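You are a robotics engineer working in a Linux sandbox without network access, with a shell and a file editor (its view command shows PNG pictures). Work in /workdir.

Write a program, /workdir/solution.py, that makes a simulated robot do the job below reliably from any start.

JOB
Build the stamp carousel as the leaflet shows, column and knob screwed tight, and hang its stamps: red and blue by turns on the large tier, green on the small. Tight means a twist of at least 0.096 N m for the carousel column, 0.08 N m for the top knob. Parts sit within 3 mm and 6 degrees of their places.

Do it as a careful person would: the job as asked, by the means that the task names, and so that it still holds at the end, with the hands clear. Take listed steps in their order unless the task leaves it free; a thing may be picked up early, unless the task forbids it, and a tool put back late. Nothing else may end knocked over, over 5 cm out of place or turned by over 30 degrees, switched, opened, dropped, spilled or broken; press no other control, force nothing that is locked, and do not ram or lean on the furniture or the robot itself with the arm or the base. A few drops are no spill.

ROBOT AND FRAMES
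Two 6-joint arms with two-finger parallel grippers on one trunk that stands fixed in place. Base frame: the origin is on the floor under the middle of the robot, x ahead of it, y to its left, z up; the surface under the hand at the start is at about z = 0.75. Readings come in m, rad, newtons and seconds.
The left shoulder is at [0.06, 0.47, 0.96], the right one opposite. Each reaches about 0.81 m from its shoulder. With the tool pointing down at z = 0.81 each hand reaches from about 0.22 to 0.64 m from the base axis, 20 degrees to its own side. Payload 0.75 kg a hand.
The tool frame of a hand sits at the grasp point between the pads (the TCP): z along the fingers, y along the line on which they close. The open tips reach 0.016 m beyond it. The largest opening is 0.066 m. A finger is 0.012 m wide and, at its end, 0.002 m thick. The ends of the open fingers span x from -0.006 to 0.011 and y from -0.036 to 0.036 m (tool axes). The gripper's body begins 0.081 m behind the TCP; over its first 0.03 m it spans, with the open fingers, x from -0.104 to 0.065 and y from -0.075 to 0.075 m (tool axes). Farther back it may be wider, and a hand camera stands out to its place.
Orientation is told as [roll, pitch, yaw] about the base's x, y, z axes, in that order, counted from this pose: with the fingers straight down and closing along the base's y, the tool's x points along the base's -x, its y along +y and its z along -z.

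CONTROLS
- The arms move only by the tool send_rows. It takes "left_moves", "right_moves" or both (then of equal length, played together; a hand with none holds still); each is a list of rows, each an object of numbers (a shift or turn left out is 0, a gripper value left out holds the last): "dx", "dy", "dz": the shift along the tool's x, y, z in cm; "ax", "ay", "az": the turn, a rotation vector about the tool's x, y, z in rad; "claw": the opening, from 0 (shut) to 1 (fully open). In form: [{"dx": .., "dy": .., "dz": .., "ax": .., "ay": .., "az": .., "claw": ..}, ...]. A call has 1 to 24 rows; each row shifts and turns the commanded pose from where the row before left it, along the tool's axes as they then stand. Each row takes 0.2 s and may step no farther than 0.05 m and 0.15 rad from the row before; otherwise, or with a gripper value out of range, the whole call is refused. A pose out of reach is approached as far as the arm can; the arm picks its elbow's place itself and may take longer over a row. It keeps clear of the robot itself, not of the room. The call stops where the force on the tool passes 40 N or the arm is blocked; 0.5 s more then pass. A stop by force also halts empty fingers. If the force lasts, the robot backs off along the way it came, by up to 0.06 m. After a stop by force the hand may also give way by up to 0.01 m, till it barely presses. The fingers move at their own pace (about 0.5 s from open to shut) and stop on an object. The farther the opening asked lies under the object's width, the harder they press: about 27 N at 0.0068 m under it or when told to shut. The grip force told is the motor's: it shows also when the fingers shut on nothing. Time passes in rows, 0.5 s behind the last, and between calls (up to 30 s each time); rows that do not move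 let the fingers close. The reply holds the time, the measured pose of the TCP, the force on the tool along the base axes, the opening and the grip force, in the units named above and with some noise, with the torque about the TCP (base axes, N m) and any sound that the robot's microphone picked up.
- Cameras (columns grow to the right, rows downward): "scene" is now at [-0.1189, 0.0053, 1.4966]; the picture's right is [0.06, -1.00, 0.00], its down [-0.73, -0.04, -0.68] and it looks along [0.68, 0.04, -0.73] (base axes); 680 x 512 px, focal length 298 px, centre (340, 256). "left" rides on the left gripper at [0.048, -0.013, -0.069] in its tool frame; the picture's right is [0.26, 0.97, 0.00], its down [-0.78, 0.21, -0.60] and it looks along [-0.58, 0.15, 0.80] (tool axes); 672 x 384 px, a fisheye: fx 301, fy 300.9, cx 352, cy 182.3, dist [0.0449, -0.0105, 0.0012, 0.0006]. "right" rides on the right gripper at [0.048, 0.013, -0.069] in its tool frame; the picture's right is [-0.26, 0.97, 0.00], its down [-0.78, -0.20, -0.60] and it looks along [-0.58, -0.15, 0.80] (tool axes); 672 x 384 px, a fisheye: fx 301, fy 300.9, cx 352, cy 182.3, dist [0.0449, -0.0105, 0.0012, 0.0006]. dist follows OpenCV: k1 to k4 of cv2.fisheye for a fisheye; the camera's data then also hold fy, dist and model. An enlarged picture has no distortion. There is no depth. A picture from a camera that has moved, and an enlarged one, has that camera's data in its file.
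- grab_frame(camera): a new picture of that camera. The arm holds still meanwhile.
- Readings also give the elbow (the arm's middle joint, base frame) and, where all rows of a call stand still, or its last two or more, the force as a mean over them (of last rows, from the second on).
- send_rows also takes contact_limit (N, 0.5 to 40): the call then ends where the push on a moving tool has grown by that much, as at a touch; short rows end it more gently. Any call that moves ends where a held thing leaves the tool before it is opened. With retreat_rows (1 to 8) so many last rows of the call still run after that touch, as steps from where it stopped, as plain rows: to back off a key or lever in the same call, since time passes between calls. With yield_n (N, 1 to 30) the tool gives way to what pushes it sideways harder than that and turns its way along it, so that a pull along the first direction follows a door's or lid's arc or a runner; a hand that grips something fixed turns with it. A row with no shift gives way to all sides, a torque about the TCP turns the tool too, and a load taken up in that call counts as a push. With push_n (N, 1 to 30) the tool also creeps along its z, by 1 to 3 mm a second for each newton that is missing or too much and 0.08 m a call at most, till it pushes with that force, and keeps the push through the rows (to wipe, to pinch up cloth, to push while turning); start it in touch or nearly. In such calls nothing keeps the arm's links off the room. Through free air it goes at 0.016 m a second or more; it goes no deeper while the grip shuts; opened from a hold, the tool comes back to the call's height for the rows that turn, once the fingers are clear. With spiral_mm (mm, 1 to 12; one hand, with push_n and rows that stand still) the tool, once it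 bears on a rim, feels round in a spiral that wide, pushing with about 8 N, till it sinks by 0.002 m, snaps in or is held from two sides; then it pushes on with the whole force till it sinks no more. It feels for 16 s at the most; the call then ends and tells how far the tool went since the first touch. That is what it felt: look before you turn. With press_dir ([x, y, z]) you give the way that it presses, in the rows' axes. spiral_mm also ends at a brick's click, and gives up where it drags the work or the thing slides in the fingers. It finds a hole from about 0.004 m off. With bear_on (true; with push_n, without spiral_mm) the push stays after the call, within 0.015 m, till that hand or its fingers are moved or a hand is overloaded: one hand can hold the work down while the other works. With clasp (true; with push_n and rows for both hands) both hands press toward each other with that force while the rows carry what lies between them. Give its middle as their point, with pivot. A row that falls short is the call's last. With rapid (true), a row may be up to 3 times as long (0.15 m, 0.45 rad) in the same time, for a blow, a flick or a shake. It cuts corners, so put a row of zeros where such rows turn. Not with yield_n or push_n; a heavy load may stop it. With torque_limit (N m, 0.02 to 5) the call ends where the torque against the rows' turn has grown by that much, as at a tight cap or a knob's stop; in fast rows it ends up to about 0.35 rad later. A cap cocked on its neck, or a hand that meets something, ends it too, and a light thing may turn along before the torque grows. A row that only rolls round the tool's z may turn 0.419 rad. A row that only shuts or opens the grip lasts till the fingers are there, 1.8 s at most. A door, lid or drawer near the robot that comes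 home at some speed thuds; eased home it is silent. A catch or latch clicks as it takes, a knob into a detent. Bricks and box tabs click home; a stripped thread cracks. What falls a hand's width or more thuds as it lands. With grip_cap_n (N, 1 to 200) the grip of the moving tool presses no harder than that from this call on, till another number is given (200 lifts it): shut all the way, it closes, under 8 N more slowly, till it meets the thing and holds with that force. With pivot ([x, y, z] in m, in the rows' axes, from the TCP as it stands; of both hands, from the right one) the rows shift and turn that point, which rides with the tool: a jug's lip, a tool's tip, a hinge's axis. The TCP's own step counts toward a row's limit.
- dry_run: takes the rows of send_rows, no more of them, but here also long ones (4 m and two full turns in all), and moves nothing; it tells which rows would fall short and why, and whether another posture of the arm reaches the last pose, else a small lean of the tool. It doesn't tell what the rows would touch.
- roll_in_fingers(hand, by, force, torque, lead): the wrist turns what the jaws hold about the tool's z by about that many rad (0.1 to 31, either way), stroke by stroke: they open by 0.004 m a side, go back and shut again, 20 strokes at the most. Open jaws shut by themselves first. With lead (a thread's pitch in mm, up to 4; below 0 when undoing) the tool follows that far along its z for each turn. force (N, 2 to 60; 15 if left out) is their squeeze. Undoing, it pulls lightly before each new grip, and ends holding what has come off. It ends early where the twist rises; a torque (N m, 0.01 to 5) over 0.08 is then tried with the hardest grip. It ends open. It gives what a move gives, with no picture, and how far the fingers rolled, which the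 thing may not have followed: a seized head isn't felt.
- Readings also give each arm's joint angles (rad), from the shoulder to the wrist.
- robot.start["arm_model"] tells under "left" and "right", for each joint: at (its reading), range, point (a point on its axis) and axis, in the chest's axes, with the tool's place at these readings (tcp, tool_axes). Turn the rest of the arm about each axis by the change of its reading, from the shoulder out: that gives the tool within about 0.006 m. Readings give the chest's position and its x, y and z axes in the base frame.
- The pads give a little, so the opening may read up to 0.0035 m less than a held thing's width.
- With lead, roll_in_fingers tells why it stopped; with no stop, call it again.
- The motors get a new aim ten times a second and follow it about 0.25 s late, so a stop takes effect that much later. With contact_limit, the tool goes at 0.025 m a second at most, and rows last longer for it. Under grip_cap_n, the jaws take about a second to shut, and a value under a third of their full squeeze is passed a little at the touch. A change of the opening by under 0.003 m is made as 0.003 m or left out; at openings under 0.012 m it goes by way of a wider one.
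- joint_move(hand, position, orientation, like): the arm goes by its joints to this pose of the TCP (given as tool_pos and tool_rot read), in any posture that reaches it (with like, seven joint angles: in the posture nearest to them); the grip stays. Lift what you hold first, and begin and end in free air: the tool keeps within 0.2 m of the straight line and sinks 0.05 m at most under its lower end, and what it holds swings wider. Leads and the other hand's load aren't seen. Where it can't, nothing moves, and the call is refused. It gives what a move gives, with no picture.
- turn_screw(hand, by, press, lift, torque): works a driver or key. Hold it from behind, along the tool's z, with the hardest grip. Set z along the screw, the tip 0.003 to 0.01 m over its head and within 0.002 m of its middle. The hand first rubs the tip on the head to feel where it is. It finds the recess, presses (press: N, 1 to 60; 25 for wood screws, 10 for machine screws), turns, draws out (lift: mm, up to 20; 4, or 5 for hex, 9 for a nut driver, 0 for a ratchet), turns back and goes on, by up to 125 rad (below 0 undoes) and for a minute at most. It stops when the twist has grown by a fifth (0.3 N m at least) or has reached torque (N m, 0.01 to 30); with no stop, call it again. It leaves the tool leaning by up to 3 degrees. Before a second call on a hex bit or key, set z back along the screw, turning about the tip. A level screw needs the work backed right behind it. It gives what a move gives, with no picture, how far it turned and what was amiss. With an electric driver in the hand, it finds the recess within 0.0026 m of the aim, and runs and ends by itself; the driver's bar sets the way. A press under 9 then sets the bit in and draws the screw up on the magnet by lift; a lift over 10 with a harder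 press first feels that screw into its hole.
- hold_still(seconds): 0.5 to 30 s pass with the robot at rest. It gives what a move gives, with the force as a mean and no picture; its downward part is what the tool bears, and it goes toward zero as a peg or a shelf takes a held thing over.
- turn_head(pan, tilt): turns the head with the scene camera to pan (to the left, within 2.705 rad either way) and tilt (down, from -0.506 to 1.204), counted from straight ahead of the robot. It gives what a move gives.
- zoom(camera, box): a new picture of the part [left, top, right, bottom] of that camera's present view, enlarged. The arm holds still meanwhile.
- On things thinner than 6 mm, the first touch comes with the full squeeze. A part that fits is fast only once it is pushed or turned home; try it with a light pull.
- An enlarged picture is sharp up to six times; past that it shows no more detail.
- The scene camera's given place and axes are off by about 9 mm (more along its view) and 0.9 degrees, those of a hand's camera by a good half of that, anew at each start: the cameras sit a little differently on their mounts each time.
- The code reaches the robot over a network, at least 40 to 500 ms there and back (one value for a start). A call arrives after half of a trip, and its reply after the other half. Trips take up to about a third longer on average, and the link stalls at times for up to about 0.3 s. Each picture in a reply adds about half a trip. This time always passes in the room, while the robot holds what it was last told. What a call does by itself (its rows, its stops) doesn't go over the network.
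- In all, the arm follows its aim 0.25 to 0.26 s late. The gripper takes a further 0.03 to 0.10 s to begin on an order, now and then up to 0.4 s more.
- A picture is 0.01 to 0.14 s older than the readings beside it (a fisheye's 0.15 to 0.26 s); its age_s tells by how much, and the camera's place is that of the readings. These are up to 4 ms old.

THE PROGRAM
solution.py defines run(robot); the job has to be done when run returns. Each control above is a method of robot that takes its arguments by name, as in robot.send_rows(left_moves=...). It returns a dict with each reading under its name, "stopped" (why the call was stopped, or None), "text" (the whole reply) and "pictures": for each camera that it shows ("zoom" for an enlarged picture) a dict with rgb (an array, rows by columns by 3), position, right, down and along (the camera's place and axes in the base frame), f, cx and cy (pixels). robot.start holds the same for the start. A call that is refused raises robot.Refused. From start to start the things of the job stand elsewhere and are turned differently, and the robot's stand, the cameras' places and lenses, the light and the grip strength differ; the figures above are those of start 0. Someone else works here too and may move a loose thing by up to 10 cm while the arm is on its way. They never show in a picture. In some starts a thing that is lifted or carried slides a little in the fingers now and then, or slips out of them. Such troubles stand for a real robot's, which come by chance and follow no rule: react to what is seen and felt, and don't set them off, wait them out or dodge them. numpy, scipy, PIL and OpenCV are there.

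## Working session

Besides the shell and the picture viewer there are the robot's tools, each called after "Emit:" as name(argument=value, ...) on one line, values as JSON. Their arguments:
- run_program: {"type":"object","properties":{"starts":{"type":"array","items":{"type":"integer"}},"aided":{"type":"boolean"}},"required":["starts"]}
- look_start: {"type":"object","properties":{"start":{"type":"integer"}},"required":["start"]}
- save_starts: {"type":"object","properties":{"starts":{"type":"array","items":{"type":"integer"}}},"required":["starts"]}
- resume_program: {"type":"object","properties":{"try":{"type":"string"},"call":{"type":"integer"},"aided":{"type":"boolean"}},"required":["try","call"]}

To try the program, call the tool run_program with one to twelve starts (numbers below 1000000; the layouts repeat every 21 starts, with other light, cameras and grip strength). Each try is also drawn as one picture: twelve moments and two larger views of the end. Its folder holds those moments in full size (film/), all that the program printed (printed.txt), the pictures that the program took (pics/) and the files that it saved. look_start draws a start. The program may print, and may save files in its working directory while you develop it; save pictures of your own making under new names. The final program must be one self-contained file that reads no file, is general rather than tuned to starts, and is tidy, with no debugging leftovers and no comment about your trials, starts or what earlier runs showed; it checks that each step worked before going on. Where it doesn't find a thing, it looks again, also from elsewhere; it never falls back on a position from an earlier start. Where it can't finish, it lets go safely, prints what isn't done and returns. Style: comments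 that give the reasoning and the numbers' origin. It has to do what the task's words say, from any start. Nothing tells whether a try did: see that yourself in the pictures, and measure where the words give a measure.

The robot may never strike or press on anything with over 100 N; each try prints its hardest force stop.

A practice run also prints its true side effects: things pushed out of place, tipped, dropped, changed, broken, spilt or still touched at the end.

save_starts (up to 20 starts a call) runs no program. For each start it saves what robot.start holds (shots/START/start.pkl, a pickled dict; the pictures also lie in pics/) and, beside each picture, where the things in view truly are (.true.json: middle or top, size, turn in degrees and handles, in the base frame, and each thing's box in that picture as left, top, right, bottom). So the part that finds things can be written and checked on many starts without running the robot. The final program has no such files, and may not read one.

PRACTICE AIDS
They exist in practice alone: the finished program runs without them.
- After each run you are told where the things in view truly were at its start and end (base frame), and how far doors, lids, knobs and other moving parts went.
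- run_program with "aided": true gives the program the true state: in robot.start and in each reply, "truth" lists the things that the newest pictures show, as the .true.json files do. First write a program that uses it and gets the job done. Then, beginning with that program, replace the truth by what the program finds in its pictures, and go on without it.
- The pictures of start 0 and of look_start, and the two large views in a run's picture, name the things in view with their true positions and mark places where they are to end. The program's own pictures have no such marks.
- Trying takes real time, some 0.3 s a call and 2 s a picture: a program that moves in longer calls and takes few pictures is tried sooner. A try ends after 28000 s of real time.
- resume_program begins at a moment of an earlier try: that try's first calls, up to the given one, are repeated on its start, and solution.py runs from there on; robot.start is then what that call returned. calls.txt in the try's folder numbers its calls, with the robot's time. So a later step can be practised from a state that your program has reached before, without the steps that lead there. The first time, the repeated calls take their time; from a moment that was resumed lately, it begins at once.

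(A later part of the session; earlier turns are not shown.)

View /workdir/runs/026_start16818/film.png

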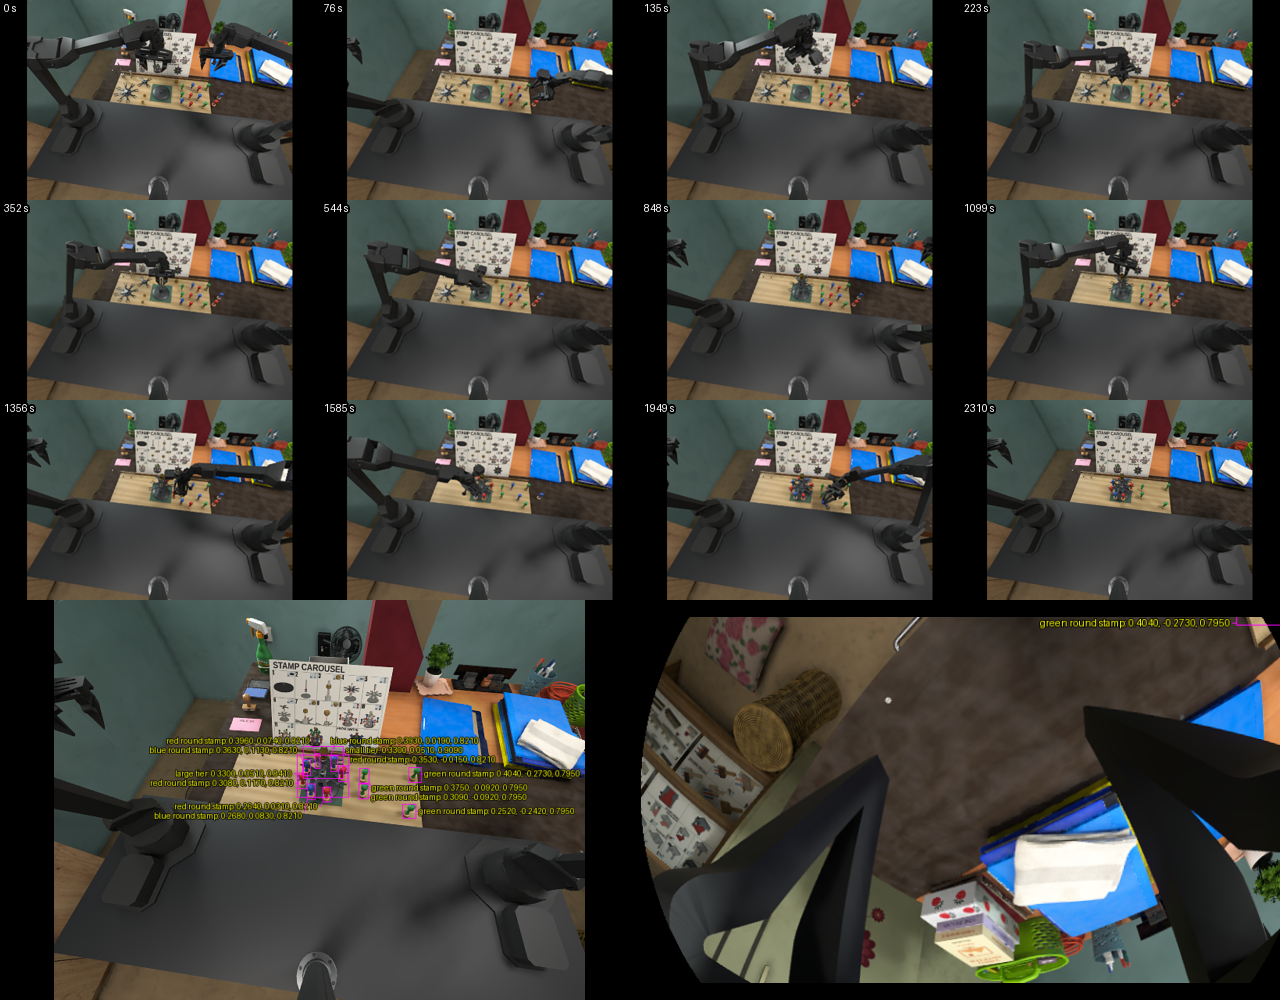

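```bash
cd /workdir && python3 dev/r.py 026_start16818 | tail -130 | cut -c1-220
```

```text
c757 t1821 fork 5 aside 0.00 cost 1.26
c760 t1841 resting blue stamp 0.70 0.50 grip [ -79.8 -383.5   -0.9] d [ 0.2 -0.4  0.1] rot [0.  0.  0.5]
c762 t1847 gripped blue stamp gap 20.8 miss [ 0.1 -0.8 -0.4]
c764 t1849 held blue stamp SLID 0.86 0.52 grip [ 2.4 -0.1  9.9] d [ 0.6 -0.1 -1.6] rot [0.1 4.8 2.7]
c767 t1861 held blue stamp 0.00 0.00 grip [ 2.4 -0.1  9.9] d [ 0. -0.  0.] rot [ 0. -0. -0.]
c767 t1861 TROUBLE Trouble("the blue stamp isn't to be seen in the fingers")['step', 'hang', 'insert', 'find_held']
c770 t1878 held blue stamp 0.73 0.51 grip [ 2.3 -0.1 10. ] d [-0.1  0.1  0.1] rot [-0.  -0.8 -0.1]
c779 t1892 board 0.84 at [ 0.2 -0.2 -0.2]
c779 t1892 gone blue stamp [   5. -250.   12.] 0.17
c779 t1892 found blue stamp [   6. -233.   12.] 0.86 lying
c780 t1892 stack 0.80 0.46 [ 0.   1.  -0.2]
c780 t1892 resting large tier 0.69 0.91 grip [ 0.4  1.3 82. ] d [0.8 0.7 0. ] rot [ 0.  0. -0.]
c780 t1892 resting small tier 0.85 0.80 grip [  0.3   1.3 150.1] d [0.7 0.8 0.1] rot [-0. -0.  0.]
c780 t1892 resting large tier 0.69 0.91 grip [ 0.3  1.3 82.1] d [0.7 0.8 0.1] rot [-0. -0.  0.]
c780 t1892 resting red stamp 0.92 1.00 grip [ 22.6 -64.5  82.5] d [0.8 0.8 0.5] rot [-0.1  0.  -0. ]
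c780 t1892 resting red stamp 0.91 1.00 grip [-65.5 -19.2  82. ] d [ 0.8  1.  -0. ] rot [-0.   0.2  0. ]
c780 t1892 resting red stamp 0.92 1.00 grip [-21.1  67.5  82. ] d [-0.1 -0.4 -0.1] rot [-0.1  0.3  0. ]
c780 t1892 resting red stamp 0.82 0.40 grip [67.3 23.6 82. ] d [ 0.3  0.9 -0.1] rot [-0.   0.6  0. ]
c780 t1892 resting large tier 0.70 0.91 grip [ 0.4  1.3 82.1] d [0.8 0.7 0.1] rot [-0. -0.  0.]
c780 t1892 resting blue stamp 0.71 0.97 grip [ 63.5 -31.2  82.1] d [ 0.8 -0.5 -0. ] rot [-0.   0.4  0. ]
c780 t1892 resting blue stamp 0.87 0.95 grip [33.  63.1 82.4] d [ 0.6 -0.5  0.3] rot [ 0.1 -0.1 -0. ]
c780 t1892 resting blue stamp 0.93 1.00 grip [-61.9  33.5  82.2] d [-0.   0.3  0.1] rot [ 0.1 -0.1 -0. ]
c780 t1892 resting small tier 0.85 0.80 grip [  0.3   1.3 150.1] d [0.7 0.8 0.1] rot [-0. -0.  0.]
c780 t1892 STATE stock780
c780 t1892 plan blue stamp right 4.1 lean 90
c780 t1892 fork 5 aside 0.00 cost 1.26
c783 t1918 resting blue stamp 0.93 0.52 grip [  28.5 -232.9   11. ] d [-0.3  1.   0.1] rot [ 0.  -0.   0.4]
c791 t1931 gripped blue stamp gap 20.5 miss [1.6 0.5 0.8]
c793 t1933 held blue stamp 0.82 0.59 grip [-0.5 -0.   9.6] d [-0.5 -0.  -0.5] rot [-0.   1.6  0.7]
c796 t1952 held blue stamp 0.00 0.00 grip [-0.5 -0.   9.6] d [ 0.  0. -0.] rot [-0. -0.  0.]
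c796 t1952 TROUBLE Trouble("the blue stamp isn't to be seen in the fingers")['step', 'hang', 'insert', 'find_held']
c799 t1970 held blue stamp 0.77 0.48 grip [2.6 0.  9.5] d [ 3.   0.1 -0.1] rot [-0.  -1.7 -0. ]
c808 t1984 board 0.84 at [ 0.2 -0.2 -0.2]
c809 t1984 stack 0.79 0.46 [ 0.   1.  -0.2]
c809 t1984 resting large tier 0.70 0.91 grip [ 0.4  1.2 82. ] d [0.8 0.7 0. ] rot [ 0.   0.  -0.1]
c809 t1984 resting small tier 0.85 0.80 grip [  0.3   1.3 150. ] d [0.7 0.8 0. ] rot [ 0.  0. -0.]
c809 t1984 resting large tier 0.70 0.91 grip [ 0.4  1.2 82. ] d [0.8 0.7 0. ] rot [-0. -0.  0.]
c809 t1984 resting red stamp 0.92 1.00 grip [ 22.6 -64.5  82.5] d [0.8 0.9 0.5] rot [-0.1  0.  -0. ]
c809 t1984 resting red stamp 0.92 1.00 grip [-65.5 -19.2  82. ] d [ 0.7  1.  -0. ] rot [-0.   0.2  0. ]
c809 t1984 resting red stamp 0.92 1.00 grip [-21.1  67.6  81.9] d [-0.1 -0.3 -0.1] rot [-0.1  0.3  0. ]
c809 t1984 resting red stamp 0.81 0.40 grip [67.4 23.5 81.9] d [ 0.3  0.9 -0.1] rot [0.  0.6 0. ]
c809 t1984 resting large tier 0.70 0.91 grip [ 0.3  1.3 82.1] d [0.7 0.8 0.1] rot [-0. -0.  0.]
c809 t1984 resting blue stamp 0.71 0.97 grip [ 63.5 -31.2  82.1] d [ 0.9 -0.5 -0. ] rot [-0.   0.4  0. ]
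c809 t1984 resting blue stamp 0.88 0.95 grip [33.  63.1 82.4] d [ 0.7 -0.5  0.3] rot [ 0.1 -0.1  0. ]
c809 t1984 resting blue stamp 0.93 1.00 grip [-61.9  33.5  82.2] d [0.  0.3 0.1] rot [ 0.1 -0.1 -0. ]
c809 t1984 resting small tier 0.85 0.80 grip [  0.3   1.3 150.1] d [0.7 0.8 0.1] rot [-0. -0.  0.]
c809 t1984 STATE stock809
c809 t1984 plan blue stamp right 4.6 lean 90
c809 t1984 fork 5 aside 0.00 cost 1.26
c811 t2000 resting blue stamp 0.90 0.51 grip [  26.9 -248.9   11. ] d [-0.8  1.1 -0. ] rot [-0. -0.  1.]
c813 t2004 gripped blue stamp gap 20.5 miss [-0.6  0.   1.3]
c815 t2006 held blue stamp 0.86 0.50 grip [ 1.9 -0.1  9.6] d [-0.3 -0.1 -0.1] rot [-0.   0.4  0.2]
c818 t2023 held blue stamp 0.00 0.00 grip [ 1.9 -0.1  9.6] d [0. 0. 0.] rot [ 0.  0. -0.]
c818 t2023 TROUBLE Trouble("the blue stamp isn't to be seen in the fingers")['step', 'hang', 'insert', 'find_held']
c821 t2039 held blue stamp 0.87 0.50 grip [ 2.  -0.1  9.7] d [ 0.1 -0.   0.1] rot [-0.  -4.2 -0.2]
c830 t2053 board 0.84 at [ 0.2 -0.2 -0.2]
c831 t2053 stack 0.80 0.46 [ 0.   1.  -0.2]
c831 t2053 resting large tier 0.70 0.91 grip [ 0.4  1.2 82. ] d [0.8 0.7 0. ] rot [ 0.  0. -0.]
c831 t2053 resting small tier 0.85 0.80 grip [  0.3   1.3 150.1] d [0.7 0.8 0.1] rot [-0. -0.  0.]
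c831 t2053 resting large tier 0.70 0.91 grip [ 0.4  1.2 82.1] d [0.8 0.7 0.1] rot [-0. -0.  0.]
c831 t2053 resting red stamp 0.92 1.00 grip [ 22.6 -64.5  82.5] d [0.8 0.9 0.4] rot [-0.2  0.  -0. ]
c831 t2053 resting red stamp 0.91 1.00 grip [-65.5 -19.2  82.1] d [ 0.8  1.  -0. ] rot [-0.   0.3  0. ]
c831 t2053 resting red stamp 0.92 1.00 grip [-21.1  67.5  82. ] d [-0.1 -0.3 -0.1] rot [-0.1  0.3  0. ]
c831 t2053 resting red stamp 0.81 0.40 grip [67.4 23.5 82. ] d [ 0.3  0.8 -0.1] rot [0.1 0.6 0. ]
c831 t2053 resting large tier 0.70 0.91 grip [ 0.4  1.3 82. ] d [0.8 0.8 0. ] rot [ 0.  0. -0.]
c831 t2053 resting blue stamp 0.70 0.97 grip [ 63.5 -31.2  82. ] d [ 0.9 -0.5 -0. ] rot [0.  0.4 0. ]
c831 t2053 resting blue stamp 0.87 0.95 grip [33.  63.1 82.3] d [ 0.6 -0.4  0.3] rot [ 0.  -0.1 -0. ]
c831 t2053 resting blue stamp 0.93 1.00 grip [-61.8  33.6  82.1] d [0.  0.3 0.1] rot [ 0.1 -0.1 -0. ]
c831 t2053 resting small tier 0.84 0.80 grip [  0.3   1.3 150.1] d [0.7 0.8 0.1] rot [ 0.  0. -0.]
c831 t2053 STATE stock831
c831 t2053 plan blue stamp right 5.1 lean 90
c831 t2053 fork 5 aside 0.01 cost 1.26
c833 t2069 resting blue stamp 0.91 0.47 grip [  28.  -247.4   11. ] d [ 0.3  2.6 -0. ] rot [-0.  -0.   0.4]
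c835 t2074 gripped blue stamp gap 20.5 miss [ 0.4  0.3 -0.3]
c837 t2076 held blue stamp SLID 0.88 0.49 grip [ 2.5 -0.1 10.8] d [ 1.5 -0.1 -0.5] rot [ 0.1  0.7 -0.8]
c840 t2092 held blue stamp 0.00 0.00 grip [ 2.5 -0.1 10.8] d [0. 0. 0.] rot [ 0.  0. -0.]
c840 t2092 TROUBLE Trouble("the blue stamp isn't to be seen in the fingers")['step', 'hang', 'insert', 'find_held']
c843 t2109 held blue stamp 0.88 0.48 grip [ 2.6 -0.  10.8] d [ 0.1  0.  -0. ] rot [ 0.  -0.4  0.1]
c852 t2123 board 0.84 at [ 0.2 -0.2 -0.2]
c853 t2123 stack 0.80 0.46 [ 0.   1.  -0.2]
c853 t2123 resting large tier 0.70 0.91 grip [ 0.3  1.3 82.1] d [0.7 0.8 0.1] rot [-0. -0.  0.]
c853 t2123 resting small tier 0.85 0.80 grip [  0.3   1.3 150. ] d [0.7 0.8 0. ] rot [ 0.  0. -0.]
c853 t2123 resting large tier 0.70 0.91 grip [ 0.3  1.3 82.1] d [0.7 0.7 0.1] rot [ 0.  0. -0.]
c853 t2123 resting red stamp 0.91 1.00 grip [ 22.5 -64.5  82.5] d [0.8 0.9 0.5] rot [-0.2  0.  -0. ]
c853 t2123 resting red stamp 0.91 1.00 grip [-65.6 -19.2  82. ] d [ 0.7  1.  -0. ] rot [-0.   0.2  0. ]
c853 t2123 resting red stamp 0.92 1.00 grip [-21.1  67.5  82. ] d [-0.1 -0.4 -0.1] rot [-0.1  0.3  0. ]
c853 t2123 resting red stamp 0.82 0.40 grip [67.3 23.5 82. ] d [ 0.3  0.9 -0.1] rot [-0.   0.5  0. ]
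c853 t2123 resting large tier 0.70 0.91 grip [ 0.4  1.3 82. ] d [0.7 0.8 0. ] rot [-0. -0.  0.]
c853 t2123 resting blue stamp 0.70 0.97 grip [ 63.5 -31.2  82. ] d [ 0.9 -0.5 -0. ] rot [-0.   0.4  0. ]
c853 t2123 resting blue stamp 0.87 0.94 grip [33.  63.1 82.3] d [ 0.7 -0.5  0.3] rot [ 0.1 -0.1 -0. ]
c853 t2123 resting blue stamp 0.94 1.00 grip [-61.9  33.6  82.1] d [0.  0.3 0.1] rot [ 0.  -0.1 -0. ]
c853 t2123 resting small tier 0.85 0.80 grip [  0.3   1.3 150. ] d [0.7 0.8 0. ] rot [-0. -0.  0.]
c853 t2123 STATE stock853
c853 t2123 plan blue stamp right 5.6 lean 90
c853 t2123 fork 5 aside 0.00 cost 1.26
c855 t2139 resting blue stamp 0.93 0.46 grip [  27.9 -248.4   11. ] d [ 0.2  1.6 -0. ] rot [-0.   0.   0.1]
c857 t2144 gripped blue stamp gap 20.5 miss [1.  0.2 0.1]
c859 t2146 held blue stamp 0.87 0.52 grip [ 1.2 -0.1 10.5] d [ 0.7 -0.1 -0.3] rot [ 0.  -0.9  0.2]
c860 t2159 TROUBLE Trouble('the right arm was stopped on its way')['step', 'hang', 'insert', 'carry', 'travel', 'follow']
c867 t2168 board 0.84 at [ 0.2 -0.2 -0.2]
c868 t2168 stack 0.80 0.46 [ 0.1  1.  -0.2]
c868 t2168 resting large tier 0.70 0.91 grip [ 0.4  1.3 82.1] d [0.8 0.8 0.1] rot [-0. -0.  0.]
c868 t2168 resting small tier 0.85 0.80 grip [  0.3   1.3 150.1] d [0.7 0.8 0.1] rot [-0. -0.  0.]
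c868 t2168 resting large tier 0.70 0.91 grip [ 0.4  1.3 82.1] d [0.8 0.8 0.1] rot [-0. -0.  0.]
c868 t2168 resting red stamp 0.92 1.00 grip [ 22.6 -64.5  82.5] d [0.8 0.8 0.4] rot [-0.1  0.  -0. ]
c868 t2168 resting red stamp 0.91 1.00 grip [-65.5 -19.2  82.1] d [ 0.8  0.9 -0. ] rot [-0.   0.3  0. ]
c868 t2168 resting red stamp 0.91 1.00 grip [-21.1  67.5  82. ] d [-0.1 -0.4 -0.1] rot [-0.1  0.3  0. ]
c868 t2168 resting red stamp 0.82 0.40 grip [67.3 23.5 82. ] d [ 0.2  0.8 -0.1] rot [-0.   0.5  0. ]
c868 t2168 resting large tier 0.69 0.91 grip [ 0.4  1.2 82. ] d [0.8 0.7 0. ] rot [ 0.  0. -0.]
c868 t2168 resting blue stamp 0.70 0.97 grip [ 63.5 -31.2  82. ] d [ 0.8 -0.5 -0. ] rot [0.  0.3 0. ]
c868 t2168 resting blue stamp 0.87 0.95 grip [33.  63.1 82.3] d [ 0.6 -0.4  0.3] rot [ 0.  -0.1 -0. ]
c868 t2168 resting blue stamp 0.93 1.00 grip [-61.9  33.6  82.1] d [-0.   0.3  0.1] rot [ 0.  -0.2 -0. ]
c868 t2168 resting blue stamp 0.28 1.00 grip [-35.1 -68.6  82. ] d [-3.5 -7.6 -0.1] rot [-0.8  2.7  0. ]
c868 t2168 resting small tier 0.85 0.80 grip [  0.3   1.3 150.1] d [0.7 0.8 0.1] rot [-0. -0.  0.]
c869 t2190 lookout right [-100. -180.  120.] for ['blue stamp']
c871 t2195 lookout right [-180.  -90.  120.] for ['blue stamp']
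c875 t2207 lookout left [-180.  270.  120.] for ['blue stamp']
c878 t2218 lookout right [ -20. -180.  120.] for ['blue stamp']
c880 t2222 lookout right [-100. -450.  120.] for ['blue stamp']
c882 t2227 lookout right [  60. -180.  120.] for ['blue stamp']
c885 t2238 lookout left [-20. 270. 120.] for ['blue stamp']
c888 t2247 lookout left [ 60. 180. 120.] for ['blue stamp']
c890 t2254 lookout left [-180.   -0.  120.] for ['blue stamp']
c892 t2259 lookout left [-100.  360.  120.] for ['blue stamp']
c895 t2267 lookout right [-100. -360.  120.] for ['blue stamp']
c897 t2273 lookout right [  60. -180.  120.] for ['blue stamp']
c898 t2273 found blue stamp [-145. -130.   -0.] 0.50 lying
c898 t2273 STATE stock898
c898 t2273 plan blue stamp None inf 
c898 t2273 TROUBLE Trouble("the blue stamp can't be got at")['step', 'hang', 'prepare', 'lose']
```

```bash
cd /workdir && cat src/p9c_job.py
```

```text
# --------------------------------------------------------------------------------------
# The job as a whole: taking stock of what is where, and going on from there after a mishap.
# --------------------------------------------------------------------------------------
MISHAPS = 8             # so many in a row with no step done, and the job is given up
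LAST_TURN = 0.065       # rad that the greens may be out of line: 6 degrees, less a picture's error
# Nine marks in each searched square, 1 cm over the ground, to tell what a camera has in sight.
MARKS = CELLS[:, None] + grid((SHIFT_X, 0.02, 1), (SHIFT_Y, 0.02, 1))[:, :3]
MARKS = MARKS.reshape(-1, 3) + (ground(MARKS).reshape(-1, 1) + 0.01) * EZ


def score(part):
    return part.score


class Job(Hanger):
    def lacking(self, kind):
        return kind.count - sum(part.kind is kind for part in self.loose + self.fitted)

    def missing(self):
        return [kind for kind in KINDS.values() if self.lacking(kind) > 0]

    def accept(self, part):
        """Takes a find for a loose part, if one is lacking and no other stands there."""
        vacant = self.obstacles().distance(part.middle + 6 * MM * EZ) > 4 * MM
        if self.lacking(part.kind) > 0 and vacant:
            note("say", text=f"found {part.kind.name} {(part.middle * 1e3).round()} {part.score:.2f} {'' if part.upright else 'lying'}")  # dev
            self.loose.append(part)
        return part in self.loose

    def belief(self, kind, fit, earlier):
        """The evidence for a find, less for each time that a closer look found nothing there, and
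        less by the table's front edge and its back, where screws and clutter pass for parts. It is
        more if it agrees with an earlier doubtful find, which was seen from elsewhere."""
        middle = apply(fit.pose, kind.middle)
        misled = sum(other is kind and norm(spot - middle) < 0.012 for other, spot in self.mirages)
        own = evidence(fit) - 0.08 * misled - 0.14 * (not -0.165 < middle[0] < 0.185)
        echo = max([0] + [part.score for part in earlier
                          if part.kind is kind and norm(part.middle - middle) < 5 * MM])
        return max(own, echo) + 0.07 if min(own, echo) > 0.55 else own

    def survey(self, views, cells, earlier=()):
        """Searches these squares for the parts that are lacking, and tells the doubtful finds.
        Distinct kinds come first and are masked, so that plain ones aren't seen in them."""
        def mask(solid):
            for view in views:
                view.cover(solid.corners(16), 2)

        for view in views:
            view.screens = Rods([])
            view.discount(BOARD, np.eye(4))
        for solid in [BASE.solid.at(self.stand)] + [part.solid for part in self.loose + self.fitted]:
            mask(solid)
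        doubts = []
        for rests in (slice(1), slice(1, None)):
            for kind in self.missing():
                for rank, fit in enumerate(search(kind, kind.rests[rests], views, cells, 14)):
                    if self.lacking(kind) <= 0 or evidence(fit) < 0.4:
                        break
                    if rank < 3 and kind.shape is KNOB:
                        fit = best_rest(kind, fit, views)
                    part = Part(kind, fit.pose, self.belief(kind, fit, earlier))
                    if part.score > (0.55 if kind.hue else SURE) and self.accept(part):
                        mask(part.solid)
                    else:
                        doubts.append(part)
        return doubts

    def lookouts(self):
        """Poses for a look with a hand camera: the arm, the pose, and how well it sees each mark,
        from 1 within 0.18 m to 0 at 0.38 m, where a bush is only 8 pixels high."""
        places = [np.array([x, y, z]) for x in (-0.18, -0.1, -0.02, 0.06)
                  for y in np.arange(-5, 6) * 0.09 for z in (0.12, 0.2)]
        obstacles, found = self.obstacles(), []
        for arm in self.arms:
            shoulder = apply(self.base, arm.chain.shoulder)
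            q = arm.model.angles(np.array([pose(tool_axes(bearing(place - shoulder) + yaw, lean), place)
                                           for place in places for yaw in (-1.1, 0, 1.1)
                                           for lean in (-0.4, 0.1)]))
            q = q[arm.model.ease(q) > 0.15]
            view = View(arm.lens, arm.model.mount())
            view.fingers = Fingers(np.eye(4), OPEN)
            for T in arm.model.tool(q[self.clearance(arm, q, OPEN, obstacles) > 0.03]):
                local = apply(inv(T), MARKS)
                sight = np.clip((0.38 - norm(local - view.eye)) / 0.2, 0, 1)
                sight[sight > 0] *= view.sees(local[sight > 0])
                sight[sight > 0] *= ~obstacles.hides(MARKS[sight > 0], apply(T, view.eye), 4 * MM)
                found.append((arm, T, sight))
        return found

    def look_around(self, views, doubts):
        """Searches with the hand cameras: first at the best doubtful finds, round where a part was
        lost and in what the scene camera's views don't show, then everywhere. If that finds nothing
        sure, the best doubtful finds are tried."""
        worth = 0.15 + ~np.any([view.sees(MARKS) for view in views], axis=0)
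        worth += 2 * (norm((MARKS - self.lost_at)[:, :2]) < 0.1)
        for kind in self.missing():
            for part in sorted((part for part in doubts if part.kind is kind), key=score)[-3:]:
                worth[norm(MARKS - part.middle).argmin()] += 300 * max(part.score - 0.45, 0)
        lookouts = self.lookouts()
        for _ in range(min(12, len(lookouts))):
            gains = [sight @ worth * (1 if arm is self.busy else 0.8) for arm, _, sight in lookouts]
            arm, T, sight = lookouts.pop(np.argmax(gains))
            self.use(arm)
            self.travel(arm, T, self.obstacles(), gap=OPEN, margin=0.03)
            note("say", text=f"lookout {arm.name} {(T[:3, 3] * 1e3).round()} for {[k.name for k in self.missing()]}")  # dev
            in_sight = CELLS[sight.reshape(len(CELLS), -1).any(1)]
            doubts += self.survey([self.close_up(arm)], in_sight, doubts)
            worth *= 1 - 0.85 * sight
            if not self.missing():
                return
        for part in sorted(doubts, key=score, reverse=True):
            if part.score > 0.5:
                self.accept(part)

    def review_forks(self, view):
        """Goes by what the picture shows in the forks, where it is plain."""
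        for kind in (RED, BLUE, GREEN):
            tier = self.tier_for(kind)
            shift = self.sight_tier(tier, view, 0.1)
            taken = [k for k, stamp in tier.stamps.items() if stamp.kind is kind]
            for k in taken + self.free_forks(kind):
                stamp = tier.stamps.get(k) or Part(kind, fork_at(tier, k * tier.kind.shape.period))
                if k in tier.stamps or self.lacking(kind):
                    fit = self.fit_hung(stamp, view, shift)
                    coloured = kind.colours(view, fit.pose)
                    if coloured and fit.score > SEEN + 0.05:
                        tier.stamps[k] = stamp
                    elif not coloured and fit.score < SEEN and fit.seen > 0.6:
                        tier.stamps.pop(k, None)

    def review(self):
        """Looks the carousel over. A part that slipped from the fingers may well be in its place."""
        view = self.portrait()
        fit = self.fit_stand(view, 0.04)
        if fit.score > SEEN and norm((fit.pose - self.stand)[:2, 3]) > 4 * MM:
            self.move_stand(fit.pose)
        self.sight_tiers(view)
        if len(self.stack) == len(STACK):
            return self.review_forks(view)
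        step = STACK[len(self.stack)]
        if self.lacking(step.kind):
            part = Part(step.kind, self.on_axis(step.seat)[0])
            part.pose[2, 3] += (step.tip - ENTRY - step.seat) / 2 * part.slack
            if self.sight_seat(part, view):
                self.stack.append(part)

    def take_stock(self):
        """With both arms parked: finds out anew where everything is."""
        views = self.overview(0.004)
        self.follow_board(views)
        for part in list(self.loose):
            view = self.screened(clearest(views, part.middle), part)
            fit = align(part.kind.shape, part.pose, [view],
                        spread([4 * MM * EX, 4 * MM * EY], [0.15 * EZ]), 3 * MM)
            if fit.seen > 0.5 and (fit.score < SEEN or not part.kind.colours(view, fit.pose)):
                note("say", text=f"gone {part.kind.name} {(part.middle * 1e3).round()} {fit.score:.2f}")  # dev
                self.loose.remove(part)
        doubts = self.survey(views, CELLS)
        self.review()
        try:
            self.unseen = max([-1] + [kind.shape.height for kind in self.missing()])
            for arm in self.arms[::-1]:
                if not arm.calibrated:
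                    self.use(arm)
                    self.calibrate(arm)
            if self.missing():
                self.look_around(views, doubts)
        finally:
            self.unseen = -1

    def clear_hands(self):
        """Puts down what a hand may still hold, and parks it."""
        arm = self.busy
        for part in [part for part in self.loose if part.hold is not None]:
            part.pose, self.lost_at = arm.tool @ part.hold, arm.tool[:3, 3]
            try:
                if arm.gap < 3 * MM:
                    raise Trouble(f"the {part.kind.name} has slipped out")
                self.set_down(arm, part, sum(self.free_spots(part), []))
            except Trouble:
                self.loose.remove(part)
        if arm:
            if arm.reply[arm.name + "_grip_force"] > 5 and arm.gap > 3 * MM:
                arm.grip(min(arm.gap + LOOSE_GRIP, OPEN))
            self.withdraw(arm)
            self.park(arm)
            self.busy = None

    def start_afresh(self):
        self.clear_hands()
        for arm in self.arms[::-1]:
            arm.anchor(self.parking(arm))
        if not any(arm.calibrated for arm in self.arms):
            self.find_board()
        self.take_stock()

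    def undone(self):
        """What the leaflet still asks for, in its order."""
        steps = [f"tighten the {part.kind.name}" for part in self.stack if part.slack]
        steps += [f"fit the {step.kind.name}" for step in STACK[len(self.stack):]]
        for kind in (RED, BLUE, GREEN):
            steps += [f"hang a {kind.name}"] * (kind.count - sum(p.kind is kind for p in self.fitted))
        if not steps and abs(self.green_offset()) > LAST_TURN:
            steps.append("turn the greens in line with the reds")
        return steps

    def step(self):
        if len(self.stack) < len(STACK) or self.stack[-1].slack:
            return self.build()
        for kind in (RED, BLUE, GREEN):
            if sum(part.kind is kind for part in self.fitted) < kind.count:
                return self.hang(kind)
        self.line_up_greens()

    def work(self):
        """Goes through the leaflet. After a mishap, and once more at the end, it takes stock."""
        mishaps, fewest, in_doubt = 0, np.inf, True
        in_doubt = not STATE  # dev
        while mishaps < MISHAPS:
            try:
                if in_doubt:
                    self.start_afresh()
                    checkpoint(self, f"stock{COUNT['call']}")  # dev
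                    if not self.undone():
                        return
                self.step()
                checkpoint(self, f"step{len(self.fitted)}" + "s" * (bool(self.stack) and self.stack[-1].slack))  # dev
                if len(self.fitted) >= STOP: return  # dev
                in_doubt = not self.undone()
                if len(self.undone()) < fewest:
                    mishaps, fewest, self.tried, self.mirages = 0, len(self.undone()), [], []
                mishaps += len(self.undone()) <= 1 and not in_doubt
            except Exception as why:            # whatever it was, the hands have to be got clear
                note("say", text="TROUBLE " + repr(why) + str([x.split(', in ')[1] for x in traceback.format_exc().split('\n') if ', in ' in x][1:]))  # dev
                if not isinstance(why, Trouble): note("crash", text=traceback.format_exc())  # dev
                print(f"Mishap: {why}.")
                mishaps, in_doubt = mishaps + 1, not isinstance(why, Rethink)
        with suppress(Exception):
            self.clear_hands()


def run(robot):
    if STATE: restore(robot, STATE, Job)  # dev
    job = Job(robot)
    if STATE: job = restore(robot, STATE, Job)  # dev
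    job.work()
    undone = job.undone()
    print("Not done: " + "; ".join(undone) + "." if undone else "The carousel is built and hung.")
```

```bash
cd /workdir && cat src/p8_handling.py
```

```text
# --------------------------------------------------------------------------------------
# Handling. A part is held across its axis; the tool's lean against that axis is chosen so that
# it suits both where the part is and where it is going.
# --------------------------------------------------------------------------------------
PAD = np.array([1.5, 0, 11]) * MM       # between the pads, 5 mm behind the fingertips
SPIN = np.pi / 12
SPINS = pose(turn(np.arange(24)[:, None] * EZ * SPIN))
LEANS = np.radians([0, 10, 20, 30, 36, 42, 50, 60, 72, 90, 120, 135, 150, 180,
                    -10, -20, -35, -50, -60, -90, -120, -135, -150])
WIDE, LOOSE_GRIP = 14 * MM, 10 * MM     # what the fingers open by, to take a part and to leave it
AWKWARD = 9.0           # the cost of a plan beyond which the part is rather put elsewhere first
NOWHERE = np.full(3, np.inf)
Plan = namedtuple("Plan", "cost part arm grip")
NO_PLAN = Plan(np.inf, None, None, None)


class Grip(namedtuple("Grip", "lean height width")):
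    @property
    def hold(self):
        """The pose in the tool frame of a part that is gripped so."""
        return pose(tool_axes(0, self.lean).T, PAD) @ pose(t=-self.height * EZ)


def grips_for(kind):
    """The ways to grip a kind of part on its way to its place, the best first."""
    leans = sorted(LEANS, key=lambda lean: abs(lean - kind.lean))
    return [Grip(lean, kind.grip, kind.width) for lean in leans]


def any_grips(kind):
    """These, and those that only serve to move it: a stamp that lies awkwardly has its neck free."""
    necks = [Grip(lean, 33 * MM, 8.4 * MM) for lean in (np.pi / 2, -np.pi / 2)]
    return grips_for(kind) + necks * (kind.shape is STAMP)


def lifted(T, *heights):
    return shifted(T, np.array(heights)[:, None] * EZ)


def nearest_spin(T, goal):
    """The pose with goal's origin and axis that takes the least turning from T."""
    return pose(turn(swing(T[:3, 2], goal[:3, 2])) @ T[:3, :3], goal[:3, 3])


def anyhow(arm, grip):
    """The further cost of a grip, where the part only has to be taken."""
    return 0


def cheapest(plans):
    return min([NO_PLAN, *plans], key=lambda plan: plan.cost)


class Hands(Bench):
    def __init__(self, robot):
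        super().__init__(robot)
        self.busy = None                        # the arm that is out; the other one is parked
        self.tried = []                         # the plans begun since the last success
        self.lost_at = NOWHERE                  # where a part that is missing was last
        self.mirages = []                       # the kinds and places of finds that proved wrong

    def use(self, arm):
        if self.busy not in (None, arm):
            self.park(self.busy)
        self.busy = arm

    # ---- planning

    @staticmethod
    def strain(arm, runs):
        """For runs of tool poses, a cost that grows toward the ends of the arm's reach, with the
        turning of its wrist and where the fingers don't close level."""
        q = arm.model.angles(runs)
        ease = arm.model.ease(q).min(-1)
        cost = (0.1 / (np.abs(ease) + 0.03) + 0.1 * (q[:, 0, 3] ** 2 + 0.5 * q[:, 0, 5] ** 2)
                + 8 * runs[:, 0, 2, 1] ** 2)
        smooth = np.abs(np.diff(q, axis=1)).max((1, 2), initial=0) < 1
        return np.where((ease > 0.03) & smooth, cost, np.inf)

    def best_run(self, arm, runs, gap, obstacles):
        """The cost and the index of the best of some runs of tool poses."""
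        strains = self.strain(arm, runs)
        best = np.inf, 0
        for k in np.argsort(strains):
            if strains[k] + 0.25 >= best[0]:
                break
            room = self.clearance(arm, arm.model.angles(runs[k]), gap, obstacles).min()
            if room > 2 * MM:
                best = min(best, (strains[k] + 4 * MM / min(room, 0.015), k))
        return best

    def approach(self, arm, part, grip, *but):
        """The cost of gripping a resting part so, and the tool's poses from the grip up to where the
        fingertips are over the part. They keep 2 mm over the ground if 4 mm higher will do."""
        kind, poses = part.kind, part.pose @ SPINS
        if kind.twin_ends and not part.upright:
            poses = np.vstack([poses, poses @ pose(turn(np.pi * EX), 2 * kind.middle)])
        tools = poses @ inv(grip.hold)
        tools = tools[np.abs(tools[:, 2, 1]) < 0.75]
        up = unit(EZ - tools[:, 2:3, 1] * tools[:, :3, 1])
        tips = apply(tools, finger_corners(grip.width + WIDE)[:, 0].reshape(-1, 3))[..., 2].min(1)
        rise = np.clip((ground(part.middle) + 2 * MM - tips) / up[:, 2], 0, 4 * MM)
        over = (part.solid.corners()[..., 2].max() + 0.014 - tips) / up[:, 2]
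        runs = shifted(tools[:, None], np.linspace(rise, over, 3, axis=1)[..., None] * up[:, None])
        cost, k = self.best_run(arm, runs, grip.width + WIDE, self.obstacles(part, *but))
        return cost, runs[k]

    def way_in(self, kind, arm, hold):
        """The cost of bringing a part to its place in this hold, and the tool's poses for it."""
        raise NotImplementedError

    def suits(self, kind):
        """What each arm and grip costs at the place of a kind's next part."""
        usable = grips_for(kind)
        return lru_cache(None)(
            lambda arm, grip: self.way_in(kind, arm, grip.hold)[0] if grip in usable else np.inf)

    def plan(self, part, suits, *but):
        """The best arm and grip for a part. One that has just gone wrong costs more."""
        kind, best = part.kind, NO_PLAN
        for grip in any_grips(kind):
            for arm in self.arms:
                cost = 2 * (grip.lean - kind.lean) ** 2 + 0.5 * self.tried.count((kind, arm, grip))
                cost += suits(arm, grip) if cost < best.cost else np.inf
                cost += self.approach(arm, part, grip, *but)[0] if cost < best.cost else np.inf
                best = cheapest([best, Plan(cost, part, arm, grip)])
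        return best

    def free_spots(self, part, shun=NOWHERE):
        """For each way to rest, the part imagined at places on the board that have room for it and
        are 15 cm from a point to shun. Unless it stands, it is turned eight ways at the roomiest
        four."""
        spots = np.array([(x, y, 0) for x in range(-95, 111, 20) for y in range(-310, 311, 20)]) * MM
        spots = spots[norm(spots - shun) > 0.15]
        obstacles = Rods.join([self.obstacles(part), CAROUSEL.at(self.stand)])
        room = np.min([self.room(spots + z * EZ, obstacles) for z in (0.005, 0.04, 0.07)], axis=0)
        room -= part.kind.shape.radius + 0.012
        nearness = 1 - norm(spots - part.middle)
        near, roomy = (spots[peaks(np.minimum(room, most) * nearness, spots, 0.06, count)]
                       for most, count in ((0.04, 18), (0.1, 4)))
        return [[Spot(part.kind, pose(t=spot)) for spot in near]] + [
            [Spot(part.kind, pose(t=spot) @ spin @ rest) for spot in roomy for spin in SPINS[::3]]
            for rest in part.kind.rests[1:]]

    def relocate(self, part, limit=np.inf, shun=NOWHERE):
        """Sets a part down where the way on from there costs least, and less than the limit; standing,
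        if it can be stood up. Tells whether there was such a place."""
        kind, suits = part.kind, self.suits(part.kind)
        taking = lru_cache(None)(lambda arm, grip: self.approach(arm, part, grip)[0])
        if all(taking(arm, grip) == np.inf for grip in any_grips(kind) for arm in self.arms):
            return False
        for spots in self.free_spots(part, shun)[:1 if part.upright else None]:
            plans = [self.plan(there, taking, part) for there in spots]
            plans = [plan for plan in plans if plan.cost < np.inf]
            # With no direct way on from any, the first will do: it may be turned over there.
            costs = [min(self.plan(plan.part, suits, part).cost + 0.1 * plan.cost, 99)
                     for plan in plans]
            if min(costs, default=np.inf) < limit:
                plan = plans[np.argmin(costs)]
                there = plan.part  # dev
                note("say", text=f"relocating {kind.name} to {(there.middle * 1e3).round()} tilt {there.pose[2, 2]:.1f} with {plan.arm.name} lean {plan.grip.lean:.2f} at {plan.grip.height * 1e3:.0f} cost {plan.cost:.1f} later {min(costs):.1f}")  # dev
                self.pick(plan._replace(part=part))
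                self.set_down(plan.arm, part, [plan.part, *spots])
                return True
        return False

    def in_the_way(self, part):
        """The fewest of its nearest neighbours without which a part could be gripped; the one that
        settles it comes first."""
        near = sorted((other for other in self.loose if other is not part),
                      key=lambda other: other.solid.distance(part.middle))[:5]
        if self.plan(part, anyhow, *near).cost == np.inf:
            return []
        return next(near[:n][::-1] for n in range(6)
                    if self.plan(part, anyhow, *near[:n]).cost < np.inf)

    def free(self, part):
        """Moves one of the neighbours that are in a part's way, and tells whether it did."""
        return any(self.relocate(other, shun=part.middle) for other in self.in_the_way(part))

    def prepare(self, kind):
        """A plan for taking the handiest part of a kind to its place. If there is no good one, such
        a part is first put elsewhere, or else one that is in its way, or else it is pushed."""
        for _ in range(6):
            parts, suits = [part for part in self.loose if part.kind is kind], self.suits(kind)
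            if not parts:
                raise Trouble(f"no {kind.name} is to be found")
            plan = cheapest(self.plan(part, suits) for part in parts)
            note("plan", name=kind.name, cost=plan.cost, arm=plan.arm and plan.arm.name, hold=plan.grip and plan.grip.hold)  # dev
            if plan.cost < AWKWARD or not any(self.relocate(part, plan.cost - 2) for part in parts):
                if plan.cost < np.inf:
                    return plan
                if not any(self.free(part) for part in parts):
                    for part in parts:
                        if kind.hue or part.score > SURE:       # a doubtful find may be clutter
                            self.nudge(part)
                    self.lose(parts[0], "can't be got at")
        raise Trouble(f"neither hand gets at the {kind.name}")

    def make_room(self):
        """Moves the small parts that the tiers would put out of easy reach."""
        for part in [part for part in self.loose if part.kind.shape.radius < 0.02]:
            suits = self.suits(part.kind) if part.upright else anyhow
            others = self.in_the_way(part)
            later = self.plan(Spot(part.kind, part.pose), suits, part, *others).cost
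            if later > self.plan(part, suits, *others).cost + 1.5:
                for _ in others:
                    self.free(part)
                self.relocate(part, min(later - 1, AWKWARD) if part.upright else np.inf)

    # ---- pushing a part that has rolled where the open fingers don't get round it

    def openness(self, part, shifts):
        """How freely a part would lie after each of these shifts, made in turn; or -1 from where it
        meets something. A pushed part rolls on, so it has to keep 5 cm from the board's open edges."""
        obstacles = self.obstacles(part)
        points = apply(part.pose, part.kind.shape.corners[::5]) + shifts[:, None]
        room = self.room(points, obstacles).min(1)
        if ground(part.middle) < 0:
            room = np.minimum(room, box_distance(points, BOARD_BOX).min(1))
        x, y, _ = (part.middle + shifts).T
        inside = np.minimum(x - BOARD_BOX[0, 0], BOARD_BOX[1, 1] - np.abs(y))
        fits = (room > min(room[0], 0) - MM) & ((inside > min(inside[0], 0.05) - MM) | (inside[0] < 0))
        beyond = norm((points - self.stand[:3, 3])[..., :2]).min(1)
        return np.where(np.minimum.accumulate(fits),
                        np.minimum(room, 0.025) + np.minimum(beyond, 0.13), -1)

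    @staticmethod
    def behind(part, side):
        """Tool poses with the shut fingertips 3 mm from a part on this side of it, from 4 mm over
        the ground to the height of a lying stamp's axis."""
        axes = np.array([tool_axes(bearing(side) + yaw, lean) for yaw in np.arange(12) * np.pi / 6
                         for lean in (0, 0.45, 0.8, -0.45)])
        tips = apply(pose(axes), finger_corners(0)[:, 0].reshape(-1, 3))
        floor = ground(part.middle)
        tools = np.vstack([pose(axes, np.r_[part.middle[:2], height]
                                - np.c_[tips.mean(1)[:, :2], tips[..., 2].min(1)])
                           for height in (floor + 4 * MM, min(part.middle[2], floor + 12 * MM))])
        own = np.vstack([HAND, finger_points(0)])
        for _ in range(50):
            close = part.solid.distance(apply(tools, own)).min(1) < 3 * MM
            tools = shifted(tools, np.outer(close, 2 * MM * side))
        return tools

    def shoves(self, part):
        """The pushes that would leave a part freer, the best first: the number of the side pushed
        from, the direction to that side, and the shift. A push that isn't square may slide off, and
        one from a side just tried counts little."""
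        found, lengths = [], np.arange(25) * 5 * MM
        for k in range(16):
            side = heading(bearing(part.pose[:3, 2]) + k * np.pi / 8)
            for slant in (0, 0.5, -0.5):
                shifts = np.outer(lengths, -turn(slant * EZ) @ side)
                gains = self.openness(part, shifts)
                gains = (gains - gains[0] - 0.1 * lengths) / (1 + 2 * abs(slant))
                found += [(gains[n] / 4 ** self.tried.count((part.kind, k)), k, side, shifts[n])
                          for n in (5, 10, 16, 24) if gains[n] > MM]
        return [shove[1:] for shove in sorted(found, key=lambda shove: -shove[0])]

    def nudge(self, part):
        """Pushes a part toward the open, if it can be done; it then has to be looked for anew."""
        obstacles, starts = self.obstacles(part), {}
        for k, side, shift in self.shoves(part):
            for arm in self.arms:
                if (arm, k) not in starts:
                    tools = self.behind(part, side)
                    tools = tools[self.strain(arm, tools[:, None]) < np.inf]
                    rooms = self.clearance(arm, arm.model.angles(tools), 0, obstacles)
                    starts[arm, k] = tools[rooms > 2 * MM]
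                shares = [0, *np.linspace(0, 1, 6), 0.9]
                runs = shifted(starts[arm, k][:, None], np.outer(shares, shift + 3 * MM * unit(shift)))
                runs[:, [0, -1]] = runs[:, [0, -1]] @ pose(t=-0.035 * EZ)
                cost, best = self.best_run(arm, runs, 0, obstacles)
                if cost < np.inf:
                    note("say", text=f"nudging {part.kind.name} {(shift * 1e3).round()} {arm.name} side {k} tool z {runs[best, 0, :3, 2].round(1)}")  # dev
                    self.use(arm)
                    self.tried.append((part.kind, k))
                    self.travel(arm, runs[best, 0], self.obstacles(), gap=0)
                    arm.move(runs[best, 1])
                    arm.move(runs[best, -2], runs[best, -1], pace=SLOW / 4)
                    part.pushed = shift  # dev
                    self.lose(part, "had to be pushed out")

    # ---- looking from close by

    def screened(self, view, *but):
        """The view, with the known parts but these as things that hide others."""
        parts = [part for part in self.loose + self.fitted if part not in but]
        view.screens = Rods.join([part.kind.shape.core.at(part.pose) for part in parts])
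        return view

    @staticmethod
    def close_up(arm):
        view = arm.look()
        view.fingers = Fingers(arm.tool, arm.gap)
        return view

    def lose(self, part, why):
        """Strikes a part off, so that it is looked for anew."""
        for parts in (self.loose, self.stack):
            if part in parts:
                parts.remove(part)
        self.lost_at = part.middle
        self.mirages.append((part.kind, part.middle))
        raise Trouble(f"the {part.kind.name} {why}")

    def find_resting(self, part, view):
        """Refits a part that is about where it was."""
        shape = part.kind.shape
        turns = [0.1 * EZ] if shape.period or not part.upright else []
        fit = locate(shape, part.pose, self.screened(view, part),
                     spread([4 * MM * EX, 4 * MM * EY, 0.3 * MM * EZ], turns), part.middle)
        show("resting " + part.kind.name, view, shape, fit)  # dev
        note("resting", name=part.kind.name, was=part.pose, now=fit.pose, score=fit.score, seen=fit.seen)  # dev
        best = fit if evidence(fit) > SURE else best_rest(part.kind, fit, [view])
        if evidence(best) > max(evidence(fit) + 0.08, 0.6):
            show("otherwise " + part.kind.name, view, shape, best)  # dev
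            part.pose = best.pose
            raise Rethink(f"the {part.kind.name} rests otherwise than thought")
        if fit.score < SEEN or fit.seen < 0.2 or not part.kind.colours(view, fit.pose):
            self.lose(part, "isn't where it was")
        part.pose = fit.pose

    def find_held(self, arm, part, view, fresh=False):
        """Measures how a part sits in the fingers. One picture hardly tells its distance, so the
        fit leans on what is likely: freshly gripped, it is at the height where it stood; later it
        can only have slid down or swung about the pads. A free fit has to do clearly better."""
        kind, tool = part.kind, arm.tool
        T, pad, y = tool @ part.grasp, apply(tool, PAD), tool[:3, 1]
        axis, across = T[:3, 2], np.cross(y, T[:3, 2])
        self.screened(view, part)

        def fit(start, aside, along, tilt, swinging):
            turns = [tilt * across, swinging * y] + [0.05 * axis] * (kind.shape.period > 0)
            return locate(kind.shape, start, view,
                          spread([aside * MM * across, 0.5 * MM * y, along * MM * axis], turns), pad)

        likely = fit(T, 1, 0.4, 0.01, 0.03) if fresh else fit(T, 0.2, 2, 0.004, 0.03)
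        slides = np.arange(0, max(kind.shape.height - apply(inv(T), pad)[2], 0) + 4 * MM, 12 * MM)
        starts = [shifted(T, -slide * axis) for slide in slides]
        if likely.score < 0.65:                 # it may have swung, even till it hangs plumb
            plumb = swing(axis, unit(EZ - y[2] * y)) @ y
            starts += [moved(T, np.r_[0, 0, 0, angle * y], pad)
                       for angle in np.arange(min(plumb, -0.75), max(plumb, 0.75) + 0.1, 0.25)]
        free = max((fit(start, 1.5, 3, 0.03, 0.08) for start in starts), key=gain)
        best = free if merit(free) > merit(likely) + 0.08 and gain(free) > gain(likely) else likely
        show("held " + kind.name, view, kind.shape, best)  # dev
        note("held", name=kind.name + " SLID" * (best is free), was=part.hold, now=inv(tool) @ best.pose, score=best.score, seen=best.seen, other=free.score)  # dev
        if best.score < SEEN or arm.gap < 3 * MM:
            raise Trouble(f"the {kind.name} isn't to be seen in the fingers")
        part.hold, part.pose = inv(tool) @ best.pose, best.pose
        if fresh or best is free:
            part.grasp = part.hold
        if norm(swing(axis, best.pose[:3, 2])) > 0.3:
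            raise Trouble(f"the {kind.name} has swung in the fingers")

    # ---- picking and carrying

    def pick(self, plan):
        _, part, arm, grip = plan
        self.use(arm)
        self.tried.append((part.kind, arm, grip))
        run = self.approach(arm, part, grip)[1]
        self.travel(arm, run[-1], self.obstacles(), gap=grip.width + WIDE)
        before = part.pose
        self.find_resting(part, self.close_up(arm))
        if part.upright:
            run = shifted(run, part.pose[:3, 3] - before[:3, 3])
        else:
            run = part.pose @ inv(before) @ run
            if (run[0] @ grip.hold)[:3, 2] @ part.pose[:3, 2] < 0:
                part.pose = part.pose @ pose(turn(np.pi * EX), 2 * part.kind.middle)
        arm.move(run[-1], run[0])
        arm.settle(run[0])
        self.clasp(arm, part, grip.width)
        part.grip, part.hold = grip, inv(arm.tool) @ part.pose
        part.hold[1, 3] -= apply(part.hold, grip.height * EZ)[1]
        part.grasp = part.hold
        note("gripped", name=part.kind.name, gap=arm.gap, miss=arm.miss(run[0]), hold=part.hold)  # dev
        # Column and sleeve stand on pegs. If one slides in the fingers, it may still be on its peg.
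        floor = ground(part.middle)
        for fresh in (True, False, False):
            arm.move(shifted(arm.tool, 0.02 * EZ))
            self.find_held(arm, part, self.close_up(arm), fresh)
            if part.solid.corners()[..., 2].min() > floor + PEGS.length.max() + MM:
                break

    def clasp(self, arm, part, width):
        """Shuts the fingers on a part where it is that wide. The pads give by up to 3.5 mm."""
        arm.grip(0)
        if not -5 * MM < arm.gap - width < 3 * MM:
            note("say", text=f"missed with gap {arm.gap * 1e3:.1f}")  # dev
            arm.grip(width + WIDE)
            self.lose(part, "wasn't between the fingers")

    def carry(self, arm, part, tool):
        self.travel(arm, tool, self.obstacles(part), load=part.kind.shape.solid.at(part.hold))
        part.pose = arm.tool @ part.hold

    @staticmethod
    def let_go(arm, part):
        arm.grip(part.grip.width + LOOSE_GRIP)
        part.pose, part.hold = arm.tool @ part.hold, None

    def set_down(self, arm, part, spots):
        """Puts a held part at the first of these spots that its hold allows."""
        grip = part.grip._replace(lean=np.arctan2(-part.hold[0, 2], -part.hold[2, 2]))
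        for there in spots:
            cost, run = self.approach(arm, there, grip, part)
            if cost < np.inf:
                break
        else:
            raise Trouble(f"the {part.kind.name} can't be put down")
        axes = nearest_spin(run[0] @ part.hold, run[0] @ grip.hold)[:3, :3]
        goal = pose(axes, there.middle - axes @ part.kind.middle)
        self.carry(arm, part, shifted(goal, 0.025 * EZ) @ inv(part.hold))
        with suppress(Trouble):                 # even unseen, it is better lowered than let fall
            self.find_held(arm, part, self.close_up(arm))
        goal = nearest_spin(part.pose, goal)
        arm.move(goal @ inv(part.hold))
        self.let_go(arm, part)
        part.pose = goal
        self.withdraw(arm)
```

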